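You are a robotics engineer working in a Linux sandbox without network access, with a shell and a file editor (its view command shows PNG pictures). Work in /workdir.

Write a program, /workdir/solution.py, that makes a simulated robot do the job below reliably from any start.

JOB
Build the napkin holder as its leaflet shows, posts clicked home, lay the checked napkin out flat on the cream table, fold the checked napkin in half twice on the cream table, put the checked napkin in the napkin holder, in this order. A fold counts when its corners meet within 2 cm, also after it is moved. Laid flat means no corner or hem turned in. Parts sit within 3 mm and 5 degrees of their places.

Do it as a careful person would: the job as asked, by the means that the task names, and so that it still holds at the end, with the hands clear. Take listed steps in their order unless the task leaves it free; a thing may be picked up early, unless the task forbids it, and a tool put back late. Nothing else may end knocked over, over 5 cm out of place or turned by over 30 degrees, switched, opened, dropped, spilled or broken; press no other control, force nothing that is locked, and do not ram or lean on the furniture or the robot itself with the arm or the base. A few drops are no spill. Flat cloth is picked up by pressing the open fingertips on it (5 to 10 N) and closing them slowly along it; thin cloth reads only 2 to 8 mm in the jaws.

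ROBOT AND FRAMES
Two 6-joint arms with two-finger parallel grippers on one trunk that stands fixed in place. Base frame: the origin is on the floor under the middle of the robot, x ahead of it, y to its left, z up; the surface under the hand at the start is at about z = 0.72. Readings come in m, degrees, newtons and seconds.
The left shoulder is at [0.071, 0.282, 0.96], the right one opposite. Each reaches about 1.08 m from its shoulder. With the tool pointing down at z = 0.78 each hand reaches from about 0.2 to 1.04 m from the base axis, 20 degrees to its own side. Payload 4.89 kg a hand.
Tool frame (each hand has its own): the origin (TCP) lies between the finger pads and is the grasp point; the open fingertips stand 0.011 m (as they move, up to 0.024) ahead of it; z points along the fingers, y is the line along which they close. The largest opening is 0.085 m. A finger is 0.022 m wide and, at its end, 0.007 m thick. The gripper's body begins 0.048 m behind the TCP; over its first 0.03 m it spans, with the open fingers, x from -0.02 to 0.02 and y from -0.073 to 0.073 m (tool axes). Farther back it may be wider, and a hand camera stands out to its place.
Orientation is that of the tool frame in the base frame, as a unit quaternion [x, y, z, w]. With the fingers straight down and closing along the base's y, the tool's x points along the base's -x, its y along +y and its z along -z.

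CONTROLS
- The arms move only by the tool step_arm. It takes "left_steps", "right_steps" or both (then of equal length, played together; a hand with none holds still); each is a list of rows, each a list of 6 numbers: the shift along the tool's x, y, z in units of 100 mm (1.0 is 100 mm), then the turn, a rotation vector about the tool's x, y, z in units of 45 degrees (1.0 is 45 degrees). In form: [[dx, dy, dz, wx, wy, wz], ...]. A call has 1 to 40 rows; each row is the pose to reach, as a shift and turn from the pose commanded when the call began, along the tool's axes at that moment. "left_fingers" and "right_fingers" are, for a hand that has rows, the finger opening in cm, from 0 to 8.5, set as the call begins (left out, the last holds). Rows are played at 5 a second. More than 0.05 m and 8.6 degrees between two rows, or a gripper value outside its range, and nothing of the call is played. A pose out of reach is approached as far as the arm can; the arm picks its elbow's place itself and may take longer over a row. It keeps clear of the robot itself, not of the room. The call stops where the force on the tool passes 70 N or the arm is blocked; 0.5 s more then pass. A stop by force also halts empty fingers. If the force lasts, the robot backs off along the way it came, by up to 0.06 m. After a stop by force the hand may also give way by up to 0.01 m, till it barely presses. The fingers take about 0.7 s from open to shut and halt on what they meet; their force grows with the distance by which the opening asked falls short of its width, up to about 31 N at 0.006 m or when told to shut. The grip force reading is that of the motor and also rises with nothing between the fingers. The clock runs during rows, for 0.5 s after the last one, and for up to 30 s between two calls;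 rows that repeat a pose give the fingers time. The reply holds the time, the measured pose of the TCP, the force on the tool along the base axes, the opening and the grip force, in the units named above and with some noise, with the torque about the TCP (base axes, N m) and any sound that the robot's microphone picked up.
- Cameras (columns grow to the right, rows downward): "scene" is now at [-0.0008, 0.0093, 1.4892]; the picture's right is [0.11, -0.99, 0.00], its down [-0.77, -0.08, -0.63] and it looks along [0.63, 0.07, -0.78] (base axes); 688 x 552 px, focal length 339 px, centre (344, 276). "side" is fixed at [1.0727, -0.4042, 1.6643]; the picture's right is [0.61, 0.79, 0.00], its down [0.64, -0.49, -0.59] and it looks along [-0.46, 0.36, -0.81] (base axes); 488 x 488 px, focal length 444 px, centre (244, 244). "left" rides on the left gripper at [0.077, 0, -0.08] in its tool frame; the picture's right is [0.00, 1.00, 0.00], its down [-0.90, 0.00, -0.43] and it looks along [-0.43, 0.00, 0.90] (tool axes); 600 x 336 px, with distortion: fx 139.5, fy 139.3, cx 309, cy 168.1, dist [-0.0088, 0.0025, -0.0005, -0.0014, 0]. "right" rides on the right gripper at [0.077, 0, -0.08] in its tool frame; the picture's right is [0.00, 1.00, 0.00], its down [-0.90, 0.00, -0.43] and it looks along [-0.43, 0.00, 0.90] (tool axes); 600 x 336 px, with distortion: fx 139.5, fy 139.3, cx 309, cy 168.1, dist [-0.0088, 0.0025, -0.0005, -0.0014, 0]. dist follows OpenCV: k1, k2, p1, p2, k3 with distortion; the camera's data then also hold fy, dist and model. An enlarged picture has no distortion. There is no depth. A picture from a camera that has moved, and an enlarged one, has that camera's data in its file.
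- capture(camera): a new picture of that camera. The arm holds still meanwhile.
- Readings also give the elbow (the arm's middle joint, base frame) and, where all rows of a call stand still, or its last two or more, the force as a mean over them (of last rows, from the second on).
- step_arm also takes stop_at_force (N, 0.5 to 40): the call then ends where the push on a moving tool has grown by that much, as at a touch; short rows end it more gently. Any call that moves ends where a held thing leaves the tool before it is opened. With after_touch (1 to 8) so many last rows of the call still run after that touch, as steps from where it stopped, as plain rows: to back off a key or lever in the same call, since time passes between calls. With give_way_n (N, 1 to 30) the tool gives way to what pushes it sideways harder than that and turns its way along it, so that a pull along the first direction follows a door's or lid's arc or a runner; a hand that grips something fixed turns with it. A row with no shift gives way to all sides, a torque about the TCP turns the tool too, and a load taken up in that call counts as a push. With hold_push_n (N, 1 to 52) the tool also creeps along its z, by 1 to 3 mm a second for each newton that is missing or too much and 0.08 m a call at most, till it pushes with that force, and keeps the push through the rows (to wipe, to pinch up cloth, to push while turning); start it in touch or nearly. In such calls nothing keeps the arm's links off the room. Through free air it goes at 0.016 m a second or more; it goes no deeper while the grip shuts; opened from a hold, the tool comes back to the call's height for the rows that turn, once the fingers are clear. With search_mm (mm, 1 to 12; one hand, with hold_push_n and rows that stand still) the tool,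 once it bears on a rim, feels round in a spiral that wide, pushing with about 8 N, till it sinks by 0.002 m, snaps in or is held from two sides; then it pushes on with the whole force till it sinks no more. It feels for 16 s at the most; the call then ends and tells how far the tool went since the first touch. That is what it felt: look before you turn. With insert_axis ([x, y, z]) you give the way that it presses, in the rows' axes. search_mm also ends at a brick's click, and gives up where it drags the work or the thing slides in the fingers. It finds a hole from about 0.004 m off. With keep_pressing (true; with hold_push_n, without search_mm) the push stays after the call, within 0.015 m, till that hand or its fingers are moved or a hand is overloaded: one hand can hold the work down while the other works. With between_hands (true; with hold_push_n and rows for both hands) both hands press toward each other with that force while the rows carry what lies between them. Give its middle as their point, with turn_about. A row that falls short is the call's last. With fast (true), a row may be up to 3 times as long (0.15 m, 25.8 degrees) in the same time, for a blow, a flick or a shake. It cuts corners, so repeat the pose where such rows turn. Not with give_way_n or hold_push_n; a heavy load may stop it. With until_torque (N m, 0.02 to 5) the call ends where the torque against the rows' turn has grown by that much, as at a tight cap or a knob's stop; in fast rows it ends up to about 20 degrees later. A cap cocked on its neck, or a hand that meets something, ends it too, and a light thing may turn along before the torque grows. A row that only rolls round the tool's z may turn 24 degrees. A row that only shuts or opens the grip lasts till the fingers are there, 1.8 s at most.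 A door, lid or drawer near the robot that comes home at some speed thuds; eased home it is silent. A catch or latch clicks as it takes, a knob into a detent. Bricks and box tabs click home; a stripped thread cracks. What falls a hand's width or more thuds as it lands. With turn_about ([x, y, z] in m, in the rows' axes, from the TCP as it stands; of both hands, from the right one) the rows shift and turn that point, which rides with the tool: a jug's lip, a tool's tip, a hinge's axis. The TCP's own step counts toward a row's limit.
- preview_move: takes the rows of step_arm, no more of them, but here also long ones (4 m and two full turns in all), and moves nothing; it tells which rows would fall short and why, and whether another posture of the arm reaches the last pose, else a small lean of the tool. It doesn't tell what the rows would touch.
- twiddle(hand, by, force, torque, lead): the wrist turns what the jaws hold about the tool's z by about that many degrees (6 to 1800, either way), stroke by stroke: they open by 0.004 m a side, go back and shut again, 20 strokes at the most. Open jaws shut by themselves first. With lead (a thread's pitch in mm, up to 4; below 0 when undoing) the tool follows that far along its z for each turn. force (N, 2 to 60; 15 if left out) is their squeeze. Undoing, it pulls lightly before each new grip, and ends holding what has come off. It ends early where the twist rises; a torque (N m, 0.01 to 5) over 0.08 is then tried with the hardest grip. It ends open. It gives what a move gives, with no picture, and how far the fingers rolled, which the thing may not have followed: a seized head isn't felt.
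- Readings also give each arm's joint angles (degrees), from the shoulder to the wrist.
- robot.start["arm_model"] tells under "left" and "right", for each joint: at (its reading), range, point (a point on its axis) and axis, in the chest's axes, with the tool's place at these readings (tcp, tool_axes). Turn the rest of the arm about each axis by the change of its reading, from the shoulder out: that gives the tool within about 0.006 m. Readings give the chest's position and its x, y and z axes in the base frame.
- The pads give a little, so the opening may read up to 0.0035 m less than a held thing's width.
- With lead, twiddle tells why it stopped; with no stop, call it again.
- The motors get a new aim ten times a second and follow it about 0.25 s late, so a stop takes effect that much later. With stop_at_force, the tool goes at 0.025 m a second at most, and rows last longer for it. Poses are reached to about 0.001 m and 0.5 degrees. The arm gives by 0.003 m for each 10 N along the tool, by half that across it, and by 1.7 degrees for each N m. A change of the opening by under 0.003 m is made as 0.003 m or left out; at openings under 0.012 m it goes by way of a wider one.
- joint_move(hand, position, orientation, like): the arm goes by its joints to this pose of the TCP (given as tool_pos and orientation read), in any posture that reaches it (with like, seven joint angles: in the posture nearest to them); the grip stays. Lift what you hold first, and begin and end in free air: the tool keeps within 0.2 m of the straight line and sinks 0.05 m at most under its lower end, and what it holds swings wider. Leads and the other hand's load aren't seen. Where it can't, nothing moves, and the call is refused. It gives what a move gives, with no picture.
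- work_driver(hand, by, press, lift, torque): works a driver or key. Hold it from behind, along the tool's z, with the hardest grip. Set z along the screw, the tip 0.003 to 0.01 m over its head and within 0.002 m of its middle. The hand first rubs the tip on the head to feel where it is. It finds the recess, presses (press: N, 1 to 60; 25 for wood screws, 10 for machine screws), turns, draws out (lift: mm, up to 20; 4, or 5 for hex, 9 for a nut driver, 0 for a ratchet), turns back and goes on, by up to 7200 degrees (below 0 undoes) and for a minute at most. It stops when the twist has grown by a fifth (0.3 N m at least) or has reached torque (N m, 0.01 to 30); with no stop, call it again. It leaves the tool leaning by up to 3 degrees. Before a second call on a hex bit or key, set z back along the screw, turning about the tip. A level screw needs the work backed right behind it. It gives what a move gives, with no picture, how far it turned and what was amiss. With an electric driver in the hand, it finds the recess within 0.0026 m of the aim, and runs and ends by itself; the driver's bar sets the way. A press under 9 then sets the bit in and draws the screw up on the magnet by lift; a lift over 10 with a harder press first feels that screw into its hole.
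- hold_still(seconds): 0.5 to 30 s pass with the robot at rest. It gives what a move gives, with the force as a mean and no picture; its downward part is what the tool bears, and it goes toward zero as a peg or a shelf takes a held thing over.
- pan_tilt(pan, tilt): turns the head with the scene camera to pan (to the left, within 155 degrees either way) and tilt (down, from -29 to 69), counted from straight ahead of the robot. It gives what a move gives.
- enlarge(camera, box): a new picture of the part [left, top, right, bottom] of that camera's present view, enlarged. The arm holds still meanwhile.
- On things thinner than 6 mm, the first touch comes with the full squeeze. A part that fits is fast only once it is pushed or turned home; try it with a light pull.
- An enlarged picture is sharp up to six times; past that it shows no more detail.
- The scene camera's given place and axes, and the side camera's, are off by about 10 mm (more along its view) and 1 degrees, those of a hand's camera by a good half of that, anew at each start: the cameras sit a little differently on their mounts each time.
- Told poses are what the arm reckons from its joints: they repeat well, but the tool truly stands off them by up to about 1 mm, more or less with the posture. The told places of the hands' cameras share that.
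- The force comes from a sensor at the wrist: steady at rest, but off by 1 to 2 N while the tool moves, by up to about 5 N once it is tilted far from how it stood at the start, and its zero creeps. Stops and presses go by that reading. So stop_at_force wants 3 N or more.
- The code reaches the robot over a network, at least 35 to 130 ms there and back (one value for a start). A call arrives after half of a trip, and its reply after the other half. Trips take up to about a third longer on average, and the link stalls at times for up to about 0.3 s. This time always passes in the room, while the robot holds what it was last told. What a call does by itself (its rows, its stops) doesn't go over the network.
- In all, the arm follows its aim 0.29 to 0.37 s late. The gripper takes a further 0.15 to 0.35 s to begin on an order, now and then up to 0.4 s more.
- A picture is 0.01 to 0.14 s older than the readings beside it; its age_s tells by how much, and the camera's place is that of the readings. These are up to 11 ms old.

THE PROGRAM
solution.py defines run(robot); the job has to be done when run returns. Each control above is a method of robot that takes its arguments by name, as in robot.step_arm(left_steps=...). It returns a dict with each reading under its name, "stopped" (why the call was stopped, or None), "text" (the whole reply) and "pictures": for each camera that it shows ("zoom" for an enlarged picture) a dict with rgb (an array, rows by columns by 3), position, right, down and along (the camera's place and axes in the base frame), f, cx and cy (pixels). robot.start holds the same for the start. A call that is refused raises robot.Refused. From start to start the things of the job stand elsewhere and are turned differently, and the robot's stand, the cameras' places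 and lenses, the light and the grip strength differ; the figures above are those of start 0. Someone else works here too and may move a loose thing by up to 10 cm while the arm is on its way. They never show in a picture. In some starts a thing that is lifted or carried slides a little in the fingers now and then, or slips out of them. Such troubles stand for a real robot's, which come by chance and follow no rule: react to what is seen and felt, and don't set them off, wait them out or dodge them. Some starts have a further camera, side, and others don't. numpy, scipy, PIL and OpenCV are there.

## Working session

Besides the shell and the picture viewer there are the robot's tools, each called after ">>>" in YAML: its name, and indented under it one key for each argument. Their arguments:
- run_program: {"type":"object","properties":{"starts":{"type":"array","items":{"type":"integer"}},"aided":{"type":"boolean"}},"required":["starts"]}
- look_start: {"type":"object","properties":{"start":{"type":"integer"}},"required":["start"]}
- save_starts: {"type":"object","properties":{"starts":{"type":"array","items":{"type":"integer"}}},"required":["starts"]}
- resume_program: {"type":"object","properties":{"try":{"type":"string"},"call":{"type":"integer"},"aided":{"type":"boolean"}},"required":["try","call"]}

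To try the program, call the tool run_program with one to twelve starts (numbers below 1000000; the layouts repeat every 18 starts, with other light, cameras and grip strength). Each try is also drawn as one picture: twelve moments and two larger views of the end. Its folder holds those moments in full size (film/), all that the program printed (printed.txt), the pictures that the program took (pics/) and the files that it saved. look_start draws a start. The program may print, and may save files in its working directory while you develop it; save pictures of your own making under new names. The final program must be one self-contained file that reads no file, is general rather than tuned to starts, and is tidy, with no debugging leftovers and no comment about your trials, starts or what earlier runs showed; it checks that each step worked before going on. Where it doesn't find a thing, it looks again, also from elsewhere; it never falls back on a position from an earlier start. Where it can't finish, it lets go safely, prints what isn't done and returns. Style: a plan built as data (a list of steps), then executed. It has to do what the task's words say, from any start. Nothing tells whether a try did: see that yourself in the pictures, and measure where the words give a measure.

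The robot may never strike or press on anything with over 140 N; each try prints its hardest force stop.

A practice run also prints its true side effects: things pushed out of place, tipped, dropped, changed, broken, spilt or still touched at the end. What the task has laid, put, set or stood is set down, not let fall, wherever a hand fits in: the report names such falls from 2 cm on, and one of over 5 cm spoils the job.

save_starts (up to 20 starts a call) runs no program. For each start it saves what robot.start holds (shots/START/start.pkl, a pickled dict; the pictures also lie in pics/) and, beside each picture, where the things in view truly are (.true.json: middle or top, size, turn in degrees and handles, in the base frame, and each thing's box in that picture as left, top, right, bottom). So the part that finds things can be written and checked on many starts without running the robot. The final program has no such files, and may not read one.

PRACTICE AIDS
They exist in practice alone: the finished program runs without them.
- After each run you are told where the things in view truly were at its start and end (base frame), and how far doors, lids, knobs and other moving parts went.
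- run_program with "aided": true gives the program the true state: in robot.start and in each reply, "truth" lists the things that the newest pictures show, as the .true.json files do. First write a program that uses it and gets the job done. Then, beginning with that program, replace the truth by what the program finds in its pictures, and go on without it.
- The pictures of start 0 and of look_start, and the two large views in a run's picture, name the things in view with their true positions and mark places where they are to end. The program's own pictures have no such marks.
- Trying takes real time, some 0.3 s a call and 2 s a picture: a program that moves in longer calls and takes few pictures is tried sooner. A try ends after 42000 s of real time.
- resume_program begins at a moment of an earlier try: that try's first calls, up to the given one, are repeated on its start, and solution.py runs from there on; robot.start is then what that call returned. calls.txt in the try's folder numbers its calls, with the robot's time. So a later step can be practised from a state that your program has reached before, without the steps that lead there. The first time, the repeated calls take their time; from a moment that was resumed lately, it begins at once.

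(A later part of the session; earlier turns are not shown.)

```bash
cd /workdir && ls && wc -l src/*.py
```

```text
cl.py
ds.py
last.sh
lg.py
lib.py
mk.py
mkdev.sh
mock.py
mont.py
pics
runs
shots
show.sh
solution.py
src
start0
t1.py
t2.py
t3.py
t4.py
t5.py
t6.py
t7.py
t8.py
t9.py
tmp
   255 src/bench.py
   402 src/build.py
    74 src/cl0.py
    52 src/cl1.py
   540 src/cloth.py
   230 src/core.py
    50 src/d1.py
    78 src/dev.py
    82 src/dev0.py
    21 src/e1.py
    24 src/e10.py
    18 src/e11.py
    19 src/e12.py
    40 src/e13.py
    37 src/e14.py
    27 src/e15.py
    42 src/e16.py
    38 src/e17.py
    42 src/e18.py
    31 src/e19.py
    16 src/e2.py
    48 src/e20.py
    16 src/e21.py
    79 src/e22.py
     5 src/e23.py
    26 src/e3.py
    17 src/e4.py
    19 src/e5.py
    14 src/e6.py
    36 src/e7.py
    35 src/e8.py
    17 src/e9.py
    72 src/eye.py
    92 src/face.py
   158 src/find.py
   154 src/fit.py
    14 src/m1.py
    14 src/m2.py
    63 src/main.py
   153 src/outline.py
    75 src/page.py
    34 src/rs.py
  3259 total
```

```bash
cd /workdir && cat src/page.py && cat tmp/r25.py && cat src/face.py
```

```text
def shots(bench, tag, hands=HANDS, box=(195, 90, 425, 280)):
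    for h in hands:
        pic = bench.rig.call('enlarge', camera=h, box=list(box))['pictures']['zoom']
        cv2.imwrite(f's{bench.rig.n:03d}{h[0]}_{tag}.png', pic['rgb'][:, 60:-60, ::-1])
def tight(bench, hands, **k):
    for _ in range(3):
        if all(bench.rig.state[h + '_gripper_force'] > 12 for h in hands): break
        bench.rig.stay(hands, 2, **k)
    note('tight', [(bench.rig.opening(h), bench.rig.state[h + '_gripper_force']) for h in hands])
SLIDE = 0.04
def beak(tip, into, opening=SLIDE, side=1, lean=55, height=0.002):
    axes = leaning(-into, lean) @ facing(heading(into) + 90 * side)
    low = axes[:, 1] * -np.sign(axes[2, 1])
    return pose(at_height(tip, TABLE + height) - low * (opening / 2 + 0.007) - axes[:, 2] * tip_reach(opening), axes)
def page(start, tip, way, end_lean=None, rise=0.0, skew=0.0, rest=0.006, count=20, height=0.115):
    "stops from the shut start pose to the mirrored one with its fingertips over `tip`"
    swing, yaw = swing_and_yaw(start[:3, :3]); first = apply(start, UP * TIP)
    theta = wrap(heading(start[:3, 2]) - heading(way))
    lean = np.degrees(norm(swing)) if end_lean is None else end_lean
    end = leaning(way, -rise) @ leaning(-direction(heading(way) + 180 - theta + skew), lean) @ facing(yaw - 2 * theta + skew)
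    swing2, yaw2 = swing_and_yaw(end); yaw2 = yaw - 2 * theta + wrap(yaw2 - yaw + 2 * theta)
    last = apply(touching(at_height(tip, TABLE + rest), end), UP * TIP)
    stops = []
    for s in np.arange(1, count + 1) / count:
        axes = rotation(swing + s * (swing2 - swing)) @ facing(yaw + s * (yaw2 - yaw))
        stops.append(pose(first + (last - first) * (1 - np.cos(np.pi * s)) / 2 + UP * height * np.sin(np.pi * s) - axes[:, 2] * TIP, axes))
    return stops
def named(corners):
    "near left, far left, far right, near right"
    c = corners - corners.mean(0); return [at_height(corners[np.argmax(c @ vec(x, y, 0))], TABLE) for x, y in ((-1, 1), (1, 1), (1, -1), (-1, -1))]
def apart2(bench, tools, openings):
    balls = []
    for hand, tool in tools.items():
        own, joints = hand_balls(openings[hand]), bench.rig.arms[hand].solve(tool)[1]
        links = np.linspace(joints[:-1], joints[1:], 5).reshape(-1, 3)
        balls.append(np.r_[np.c_[apply(tool, own[:, :3]), own[:, 3]], np.c_[links, np.full(len(links), 0.06)]])
    first, second = balls[0][:, None], balls[1]
    return (np.linalg.norm((first - second)[..., :3], axis=2) - (first + second)[..., 3]).min()
class First:
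    def __init__(s, corners, rise=25, tilt=20, skew=45):
        A, B, C, D = named(corners); a, b = unit(D - A), unit(B - A); s.a, s.b = a, b
        axes = facing(heading(a) - 90, tilt)
        s.arch = touching(A + a * 0.0725 + b * 0.042, axes, 0.085); s.arched = touching(A + a * 0.089 + b * 0.042, axes, 0.052)
        s.right = [beak(A + a * p + b * q, b) for p, q in ((0.089, -0.03), (0.089, 0.02), (0.06, 0.028), (0.018, 0.028))]
        s.tipA = A + a * 0.018 + b * 0.028; s.holdA = beak(s.tipA, b, 0)
        s.lifted = shifted(s.holdA, UP * 0.055 + b * 0.008)
        s.into = turn(UP, skew) @ a; s.tipB = B + a * 0.024 - b * 0.003
        s.left = [beak(A + b * q + a * p, turn(UP, k * skew) @ a, side=1) for q, p, k in ((0.068, -0.04, 0), (0.068, 0.03, 0), (0.17, 0.03, 0), (0.25, 0.027, 1))] + [beak(s.tipB, s.into, side=1)]
        s.holdB = beak(s.tipB, s.into, 0)
        s.flip = dict(right=page(s.holdA, D + unit(A - D) * 0.018 + unit(C - D) * 0.028, a),
                      left=page(s.holdB, C + unit(B - C) * 0.024 + unit(D - C) * 0.003, a, rise=rise))
    def keys(s):
        yield 'arch', dict(left=(s.arch, .085))
        for t in s.right[:2]: yield 'enter', dict(left=(s.arched, .052), right=(t, SLIDE))
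        yield 'A', dict(right=(s.right[-1], SLIDE))
        for t in s.left: yield 'trace', dict(left=(t, SLIDE), right=(s.lifted, 0))
        for l, r in list(zip(s.flip['left'], s.flip['right']))[3::4]: yield 'flip', dict(left=(l, 0), right=(r, 0))
class Second:
    def __init__(s, corners, pivot=90, skew=0):
        M, N, Q, P = named(corners); u, v = unit(N - M), unit(M - P); s.u, s.v = u, v
        edge = M + u * 0.022
        s.pinch = touching(edge - v * 0.008, facing(heading(-v) - 90), 0.044)
        s.holdM = beak(edge - v * 0.027, turn(UP, 12) @ -v, 0, -1, 48, 0.004)
        s.lifted = shifted(s.holdM, UP * 0.035)
        G = P + (u + v) * 0.018
        s.right = [beak(M - v * 0.046 + u * q, u, 0.055) for q in (-0.045, 0.03)] + [beak(G + u * 0.012, u, 0.055)]
        s.pivot = [beak(G + turn(UP, k) @ u * 0.012, turn(UP, k) @ u, 0.055, 1, 55 - k / 18) for k in np.linspace(0, pivot, 12)[1:]]
        s.into = turn(UP, pivot) @ u; s.tipP = G + s.into * 0.012; s.holdP = beak(s.tipP, s.into, 0, lean=50)
        d = s.tipP - P
        s.flip = dict(left=page(s.holdM, N - u * 0.022 + unit(Q - N) * 0.027, u, skew=24, rest=0.012),
                      right=page(s.holdP, Q + unit(P - Q) * (d @ u) + unit(N - Q) * (d @ v), u, skew=skew, rest=0.008))
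    def keys(s):
        yield 'pinch', dict(left=(s.pinch, .044))
        for t in s.right + s.pivot[2::4]: yield 'trace2', dict(left=(s.lifted, 0), right=(t, .055))
        for l, r in list(zip(s.flip['left'], s.flip['right']))[3::4]: yield 'flip2', dict(left=(l, 0), right=(r, 0))
import sys,os,pickle
sys.path.insert(0,'/workdir'); import lib
os.chdir('/workdir/tmp/mock')
globals().update(lib.load('core','eye','fit','find','outline','bench','build','cloth','dev','page'))
class R: start=pickle.load(open('/workdir/shots/10/start.pkl','rb'))
b=Bench(R); A=b.rig.arms
def score(plan,show=False):
    worst={}
    for tag,T in plan.keys():
        m={h:A[h].margin(t) for h,(t,o) in T.items()}; ok=min(m.values())>-90
        ap=apart2(b,{h:t for h,(t,o) in T.items()},{h:o for h,(t,o) in T.items()}) if ok and len(T)==2 else 1
        ro=min(b.room(h,t,o,b.blocks()[1:2]) for h,(t,o) in T.items()) if min(m.values())>4 else 1
        if show: print(tag,{h[0]:(round(m[h]),round(A[h].yaw(T[h][0]))) for h in T},round(ap,3),round(ro,2))
        w=worst.setdefault(tag,[99,1,1]); worst[tag]=[min(w[0],*m.values()),min(w[1],ap),min(w[2],ro)]
    return worst
def square(x,y,beta=0,w=.331): return np.array([vec(x,y,TABLE)+turn(UP,beta)@vec(i*.1655,j*w/2-(.331-w)/2,0) for i,j in((1,1),(-1,1),(-1,-1),(1,-1))])
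if __name__=='__main__':
    x,y,beta=map(float,sys.argv[1:4])
    score(First(square(x,y,beta),*map(float,sys.argv[4:])),True); score(Second(square(x,y,beta,.166)),True)
def shots(bench, tag, hands=HANDS, box=(195, 90, 425, 280)):
    for h in hands:
        pic = bench.rig.call('enlarge', camera=h, box=list(box))['pictures']['zoom']
        cv2.imwrite(f's{bench.rig.n:03d}{h[0]}_{tag}.png', pic['rgb'][:, 60:-60, ::-1])
def tight(bench, hands, **k):
    for _ in range(3):
        if all(bench.rig.state[h + '_gripper_force'] > 12 for h in hands): break
        bench.rig.stay(hands, 2, **k)
    note('tight', [(bench.rig.opening(h), bench.rig.state[h + '_gripper_force']) for h in hands])
def beak(point, into, lean, opening, side):
    axes = leaning(-into, lean) @ facing(heading(into) + 90 * side)
    low = axes[:, 1] * -np.sign(axes[2, 1])
    return pose(point - low * (opening / 2 + 0.007) - axes[:, 2] * tip_reach(opening), axes)
def feel_table(bench, hand, tool):
    rig = bench.rig
    rig.move(hand, shifted(tool, UP * 0.012), speed=0.1)
    rig.move(hand, shifted(tool, UP * 0.002), speed=0.02, stop_at_force=5)
    return UP * 0.002
SHALLOW = ((-0.17, 0.18, 0), (-0.16, 0.15, 0), (-0.065, 0.112, 0), (0.02, 0.028, 20), (0.05, 0.008, 35))
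def fold1_plan(bench, corners, middle, way, tilts):
    k = int(np.argmax((corners + np.roll(corners, -1, 0))[:, 0]))
    hems = [(corners[(k + i) % 4], corners[(k + i + 1) % 4]) for i in (0, 2)]
    ends = [(a + b) / 2 for a, b in hems]; inward = unit(ends[1] - ends[0]) * 0.03
    points = dict(zip(HANDS, (ends[0] + inward, ends[1] - inward))); yaw = heading(-inward)
    tools = {}
    for h in HANDS:
        axes = facing(yaw, tilts[h]); tools[h] = touching(at_height(points[h] - axes[:, 0] * 0.011 * np.sign(tilts[h]), TABLE), axes, FOLD_BITE)
    centre = pose(at_height(sum(points.values()) / 2, TABLE), turn(UP, yaw))
    return tools, centre
def fold1(bench, napkin, middle, way=LEFT, tilts=dict(left=28, right=26)):
    rig = bench.rig; hands = list(HANDS)
    tools, centre = fold1_plan(bench, napkin.corners, middle, way, tilts)
    dbg_plan('fold', tools)
    hover(bench, tools, FOLD_BITE)
    pinch(bench, tools, {hand: np.zeros(3) for hand in hands}); tight(bench, hands, hold_push_n=6)
    carry(bench, [{h: shifted(rig.tool(h), UP * 0.18) for h in hands}], 0.12)
    rig.follow({h: [shifted(rig.tool(h), centre[:3, 0] * side * 0.012)] for h, side in SIDES.items()}, speed=0.02, stop_at_force=3)
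    held = {h: np.linalg.inv(shifted(centre, UP * 0.18)) @ rig.tool(h) for h in hands}
    carry(bench, [{h: pose(middle + way * s + UP * z, leaning(way, lean)) @ held[h] for h in hands} for s, z, lean in SHALLOW], 0.1)
    release(bench, hands, 0.02, way * 0.035 + UP * 0.02, way * 0.05 + UP * 0.1)
    rig.follow({h: [shifted(rig.tool(h), LEFT * side * 0.12 + UP * 0.05)] for h, side in SIDES.items()})
    bench.napkin = middle
    return see_napkin(bench)
def flip(start, line, u, share, height=0.115, rest=0.004):
    "pose at that share of turning the page; `start` is the shut hand's pose"
    g = apply(start, UP * 0.012); r = (line - g) @ u; phi = np.pi * share
    z = start[:3, 2]; roll = np.sign(np.cross(z, u) @ -UP) * 180 * share
    skew = heading(z - 2 * u * (z @ u)) - heading(z)
    axes = turn(UP, wrap(skew) * share) @ turn(z, roll) @ start[:3, :3]
    return pose(g + u * r * (1 - np.cos(phi)) + UP * (height * np.sin(phi) + rest * share) - axes[:, 2] * 0.012, axes)
def fold2(bench, napkin, lean=55, o=0.04):
    rig = bench.rig
    middle, long, short = napkin.box(); middle = at_height(middle, TABLE)
    u, v = unit(long) * np.sign(long[0]), unit(short) * np.sign(short[1])
    def rim(p, d):
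        s = np.arange(0, 0.2, 0.001); return p + d * s[np.argmax(napkin.depth(p + np.outer(s, d)) < 0)]
    near = [rim(middle + v * s, -u) for s in (0.05, -0.05)]; far = [rim(middle + v * s, u) for s in (0.05, -0.05)]
    edge = rim(near[0] + u * 0.022, v); side = rim(near[1] + u * 0.022, -v)
    tool = touching(edge - v * 0.008, facing(heading(-v) - 90), 0.044)
    hover(bench, {'left': tool}, 0.044)
    pinch(bench, {'left': tool}, {'left': -v * 0.021}); tight(bench, ['left'], hold_push_n=6)
    shots(bench, 'pinch', ['left'])
    axes = leaning(turn(UP, 12) @ v, 48) @ facing(heading(-v) - 78)
    left0 = pose(edge - v * 0.026 + UP * 0.012 - axes[:, 2] * TIP, axes)
    rig.move('left', shifted(left0, UP * 0.033), speed=0.05)
    hem = edge - u * 0.022; corner = side - u * 0.022
    entry = hem + unit(corner - hem) * 0.046; G = corner + (u + v) * 0.018
    o = 0.055; t = lambda p: beak(p, u, lean, o, 1)
    bench.travel('right', shifted(t(entry - u * 0.045), UP * 0.1 - v * 0.1), fingers=o)
    rig.move('right', shifted(t(entry - u * 0.045), UP * 0.03))
    dz = feel_table(bench, 'right', t(entry - u * 0.045))
    shots(bench, 'before', ['right'])
    rig.move('right', shifted(t(entry + u * 0.03), dz), speed=0.04, stop_at_force=6)
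    shots(bench, 'under', ['right'])
    rig.move('right', shifted(t((G + u * 0.012 + entry + u * 0.03) / 2), dz), speed=0.03, stop_at_force=6)
    shots(bench, 'half', ['right'])
    rig.move('right', shifted(t(G + u * 0.012), dz), speed=0.03, stop_at_force=6)
    shots(bench, 'traced', ['right'])
    rig.move('right', *[shifted(beak(G + turn(UP, a) @ u * 0.012, turn(UP, a) @ u, lean - a / 18, o, 1), dz) for a in range(8, 91, 8)] + [shifted(beak(G + v * 0.012, v, 50, o, 1), dz)], speed=0.1)
    shots(bench, 'turned', ['right'])
    rig.stay('right', 3, fingers=0.03); rig.move('right', shifted(beak(G + v * 0.012, v, 50, 0.03, 1), dz), speed=0.05)
    rig.stay('right', 5, fingers=0); tight(bench, ['right'])
    shots(bench, 'shut', ['right'])
    starts = dict(left=left0, right=rig.tool('right')); lines = dict(left=(near[0] + far[0]) / 2, right=(near[1] + far[1]) / 2)
    stops = [{h: flip(starts[h], lines[h], u, s) for h in HANDS} for s in np.arange(3, 25) / 24]
    carry(bench, stops[:10], 0.12); snap(rig, 'scene', middle + UP * 0.06, 0.2, 'up')
    carry(bench, stops[10:], 0.12)
    shots(bench, 'down')
    rig.follow({h: [shifted(rig.tool(h), -rig.tool(h)[:3, 1] * -np.sign(rig.tool(h)[2, 1]) * 0.004)] for h in HANDS}, fingers=0.022, rest=4)
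    rig.follow({h: [shifted(rig.tool(h), v * s * 0.04 + UP * 0.003), shifted(rig.tool(h), v * s * 0.08 + UP * 0.1)] for h, s in SIDES.items()}, speed=0.06)
    bench.napkin = middle + u * 0.083
    return see_napkin(bench)
```

```bash
cd /workdir && cat src/core.py src/eye.py
```

```text
import collections
import functools
import itertools
import re

import cv2
import numpy as np
from scipy import ndimage, optimize
from scipy.spatial.transform import Rotation

HANDS = ("left", "right")
TABLE = 0.72
UP = np.array([0.0, 0.0, 1.0])
DOWN = np.diag([-1.0, 1.0, -1.0])
TIP = 0.024


class Trouble(Exception):
    """A step did not work out."""


# ---------------------------------------------------------------- geometry

def vec(*values):
    return np.array(values, float)


def norm(v):
    return float(np.linalg.norm(v))


def unit(v):
    return np.asarray(v, float) / max(norm(v), 1e-12)


def at_height(p, z):
    return vec(p[0], p[1], z)


def heading(v):
    return float(np.degrees(np.arctan2(v[1], v[0])))


def direction(degrees):
    return vec(np.cos(np.radians(degrees)), np.sin(np.radians(degrees)), 0)


def wrap(degrees, period=360.0):
    return (degrees + period / 2) % period - period / 2


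def rotation(rotvec):
    return cv2.Rodrigues(np.asarray(rotvec, float))[0]


def turn(axis, degrees):
    return rotation(unit(axis) * np.radians(degrees))


def pose(position, axes=None):
    frame = np.eye(4)
    frame[:3, 3] = position
    if axes is not None:
        frame[:3, :3] = axes
    return frame


def shifted(frame, shift):
    return pose(frame[:3, 3] + shift, frame[:3, :3])


def apply(frame, points):
    return np.asarray(points) @ frame[:3, :3].T + frame[:3, 3]


def facing(yaw, tilt=0.0, lean=0.0):
    """Tool axes: fingers down and the camera's back towards `yaw`; `tilt` swings the fingertips
    forward about the closing line, `lean` swings them to the left."""
    return turn(UP, yaw) @ turn((1, 0, 0), lean) @ turn((0, 1, 0), -tilt) @ DOWN


def swing_and_yaw(axes):
    pivot = np.cross(-UP, axes[:, 2])
    swing = unit(pivot) * np.arctan2(norm(pivot), -axes[2, 2])
    return swing, heading(-(rotation(-swing) @ axes)[:, 0])


# ---------------------------------------------------------------- the arms

class Arm:
    """Closed-form inverse kinematics of one arm, elbow up, from the robot's own arm model."""

    def __init__(self, name, start):
        model = start["arm_model"][name]
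        points = np.array(model["point"]) + start["chest position"]
        across = unit(model["axis"][1])
        flat = [p - across * (p @ across) for p in points]
        self.mirror = vec(1, -1 if name == "left" else 1, 1)
        self.root = points[0]
        self.upper, self.fore = norm(flat[3] - flat[1]), norm(flat[4] - flat[3])
        self.side = abs((points[5] - points[0]) @ across)
        self.wrist = abs((points[6] - points[5]) @ unit(model["axis"][5]))
        self.hand = abs((np.array(model["tcp"]) - model["point"][5]) @ unit(model["axis"][6]))
        self.limits = np.delete(np.array(model["range"]), 2, 0)

    def solve(self, frame):
        """Joint angles and the places of shoulder, elbow, forearm's end and two wrist joints."""
        x, z = frame[:3, 0] * self.mirror, frame[:3, 2] * self.mirror
        centre = (frame[:3, 3] - self.root) * self.mirror - z * self.hand
        if np.hypot(*centre[:2]) < self.side + 0.05:
            return None
        pan = heading(centre) - np.degrees(np.arcsin(self.side / np.hypot(*centre[:2])))
        out, across = direction(pan), direction(pan + 90)
        link = unit(np.cross(z, across))
        end = centre - link * self.wrist - across * self.side
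        bend = (end @ end - self.upper ** 2 - self.fore ** 2) / (2 * self.upper * self.fore)
        if abs(bend) >= 1:
            return None
        elbow = np.arccos(bend)
        lift = np.arctan2(end @ out, end[2]) - np.arctan2(self.fore * np.sin(elbow), self.upper + self.fore * bend)
        pitch = np.degrees(lift + elbow) - wrap(np.degrees(np.arctan2(link @ out, link[2])) - 90)
        roll = np.degrees(np.arctan2(np.cross(x, link) @ z, -x @ link))
        angles = vec(pan, np.degrees(lift), np.degrees(elbow), pitch, np.degrees(np.arccos(z @ across)), roll)
        knee = self.upper * (out * np.sin(lift) + UP * np.cos(lift))
        places = np.array([across * self.side, knee, end, end + across * self.side, centre])
        return angles, places * self.mirror + self.root

    def margin(self, frame):
        """Degrees left to the nearest joint limit or singular posture; below 0 if out of reach."""
        solution = self.solve(frame)
        if solution is None:
            return -90.0
        q = solution[0]
        return float(min((q - self.limits[:, 0]).min(), (self.limits[:, 1] - q).min(),
                         q[2] - 10, q[4] - 20, 160 - q[4]))

    def yaw(self, frame):
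        """The tool's yaw, counted so that a straight change of it keeps the last joint in range."""
        yaw = swing_and_yaw(frame[:3, :3])[1]
        solution = self.solve(frame)
        rough = heading(frame[:3, 3] - self.root) if solution is None else \
            (solution[0][0] - solution[0][5]) * self.mirror[1]
        return rough + wrap(yaw - rough)

    def line(self, begin, end):
        """The pose as a function of the share of the way, and the turn in degrees."""
        swings = [swing_and_yaw(f[:3, :3])[0] for f in (begin, end)]
        yaws = [self.yaw(f) for f in (begin, end)]

        def between(s):
            axes = rotation(swings[0] + s * (swings[1] - swings[0])) @ facing(yaws[0] + s * (yaws[1] - yaws[0]))
            return pose(begin[:3, 3] + s * (end[:3, 3] - begin[:3, 3]), axes)

        stops = [between(s)[:3, :3] for s in np.linspace(0, 1, 5)]
        return between, 4 * max(np.degrees(Rotation.from_matrix(a.T @ b).magnitude())
                                for a, b in zip(stops, stops[1:]))


class Rig:
    """The robot's calls, in poses of the base frame."""

    def __init__(self, robot):
        self.robot = robot
        self.state, self.snaps = dict(robot.start), 0
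        self.arms = {hand: Arm(hand, robot.start) for hand in HANDS}

    def call(self, name, **arguments):
        reply = getattr(self.robot, name)(**arguments)
        self.state.update(reply)
        self.snaps += bool(re.search(r"heard:.*(snap|click)", reply["text"]))
        return reply

    def tool(self, hand):
        return pose(self.state[hand + "_tool_pos"], Rotation.from_quat(self.state[hand + "_orientation"]).as_matrix())

    def place(self, hand):
        return np.array(self.state[hand + "_tool_pos"])

    def force(self, hand):
        return np.array(self.state[hand + "_ft_force"])

    def opening(self, hand):
        return self.state[hand + "_opening"]

    def rows(self, paths, speed):
        """Cut the hands' paths, which have equally many stops, into rows that they play together."""
        rows = {hand: [] for hand in paths}
        last = {hand: self.tool(hand) for hand in paths}
        for stops in zip(*paths.values()):
            goal = dict(zip(paths, stops))
            lines = {hand: self.arms[hand].line(last[hand], goal[hand]) for hand in paths}
            count = max(max(norm(goal[h][:3, 3] - last[h][:3, 3]) * 5 / speed, lines[h][1] / 8.2) for h in paths)
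            count = max(1, int(np.ceil(count - 0.02)))
            for hand in paths:
                rows[hand] += [lines[hand][0](k / count) for k in range(1, count + 1)]
            last = goal
        return rows

    def follow(self, paths, speed=0.24, fingers=None, rest=0, **options):
        """Move along straight pieces at `speed` (m/s); `fingers` is an opening in m."""
        rows = self.rows(paths, speed)
        rows = {hand: frames + frames[-1:] * rest for hand, frames in rows.items()}
        origin = {hand: self.tool(hand) for hand in paths}
        for first in range(0, len(next(iter(rows.values()))), 40):
            arguments = dict(options)
            for hand, frames in rows.items():
                steps = [np.linalg.inv(origin[hand]) @ frame for frame in frames[first:first + 40]]
                arguments[hand + "_steps"] = [
                    np.r_[s[:3, 3] * 10, Rotation.from_matrix(s[:3, :3]).as_rotvec() * 4 / np.pi].tolist()
                    for s in steps]
                origin[hand] = origin[hand] @ steps[-1]
                if fingers is not None:
                    arguments[hand + "_fingers"] = 100 * float(fingers)
            reply = self.call("step_arm", **arguments)
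            if reply["stopped"]:
                break
        return reply

    def move(self, hand, *stops, **options):
        return self.follow({hand: stops}, **options)

    def nudge(self, hand, shift, **options):
        return self.move(hand, shifted(self.tool(hand), shift), **options)

    def stay(self, hands, rows=2, fingers=None, **options):
        for hand in [hands] if isinstance(hands, str) else hands:
            options[hand + "_steps"] = [[0.0] * 6] * rows
            if fingers is not None:
                options[hand + "_fingers"] = 100 * float(fingers)
        return self.call("step_arm", **options)


# ---------------------------------------------------------------- pictures

class View:
    """An undistorted picture; `frame` holds the camera's place and its right, down and along axes."""

    def __init__(self, picture, trim=np.eye(4), white=None):
        self.rgb, self.white = picture["rgb"], white
        self.told = camera_frame(picture)
        self.frame = self.told @ trim
        self.f, self.centre = picture["f"], vec(picture["cx"], picture["cy"]) - 0.5
        self.logs = np.log(cv2.GaussianBlur(self.rgb.astype(np.float32), (0, 0), 0.7) + 12)
        self.fingers = []

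    @property
    def place(self):
        return self.frame[:3, 3]

    def project(self, points):
        local = (np.asarray(points) - self.place) @ self.frame[:3, :3]
        return self.centre + self.f * local[..., :2] / np.maximum(local[..., 2:], 1e-4)

    def scale(self, points):
        """Pixels to the metre at these points."""
        return self.f / np.maximum((points - self.place) @ self.frame[:3, 2], 0.02)

    def sample(self, pixels, image=None):
        """Colours at the pixels; NaN outside the picture."""
        image = self.rgb.astype(np.float32) if image is None else image
        grid = pixels.astype(np.float32).reshape(len(pixels), -1, 2)
        colours = cv2.remap(image, grid, None, cv2.INTER_LINEAR, borderValue=(np.nan,) * 3)
        return colours.reshape(pixels.shape[:-1] + image.shape[2:])


def camera_frame(picture):
    axes = np.column_stack([picture["right"], picture["down"], picture["along"]])
    return pose(picture["position"], Rotation.from_matrix(axes).as_matrix())


class Eye:
    """The camera on one hand; `trim` corrects its told place and `white` is the table's tint in it."""

    def __init__(self, rig, hand):
        self.rig, self.hand = rig, hand
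        self.lens = View(rig.robot.start["pictures"][hand])
        self.mount = np.linalg.inv(rig.tool(hand)) @ self.lens.told
        self.trim, self.white = np.eye(4), None

    def look(self, points=None):
        """An enlarged picture that takes in the points as far as it can, or else the whole view."""
        tool, size = self.rig.tool(self.hand), vec(*self.lens.rgb.shape[1::-1])
        low, high = vec(0, 0), size
        if points is not None:
            self.lens.frame = tool @ self.mount @ self.trim
            pixels = self.lens.project(points).clip(0, size)
            low, high = pixels.min(0), pixels.max(0)
        half = np.maximum((high - low) / 2, 24)
        middle = ((low + high) / 2).clip(half, size - half)
        box = np.r_[np.floor(middle - half), np.ceil(middle + half)].astype(int).tolist()
        picture = self.rig.call("enlarge", camera=self.hand, box=box)["pictures"]["zoom"]
        # The camera's place is reckoned from the tool's reading, so that the two can't disagree.
        place = self.rig.place(self.hand) + camera_frame(picture)[:3, :3] @ self.mount[:3, :3].T @ self.mount[:3, 3]
        view = View({**picture, "position": place}, self.trim, self.white)
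        view.fingers = [(fingers_shape(round(self.rig.opening(self.hand), 3)), tool)]
        if self.white is None:
            view.white = self.white = table_white(view)
        return view

    def aim(self, target, distance, axes, slope=0.2):
        """The tool pose with these axes whose camera sees the target, at that slope towards the fingers."""
        return pose(target - axes @ (unit((-slope, 0, 1)) * distance + self.mount[:3, 3]), axes)
```

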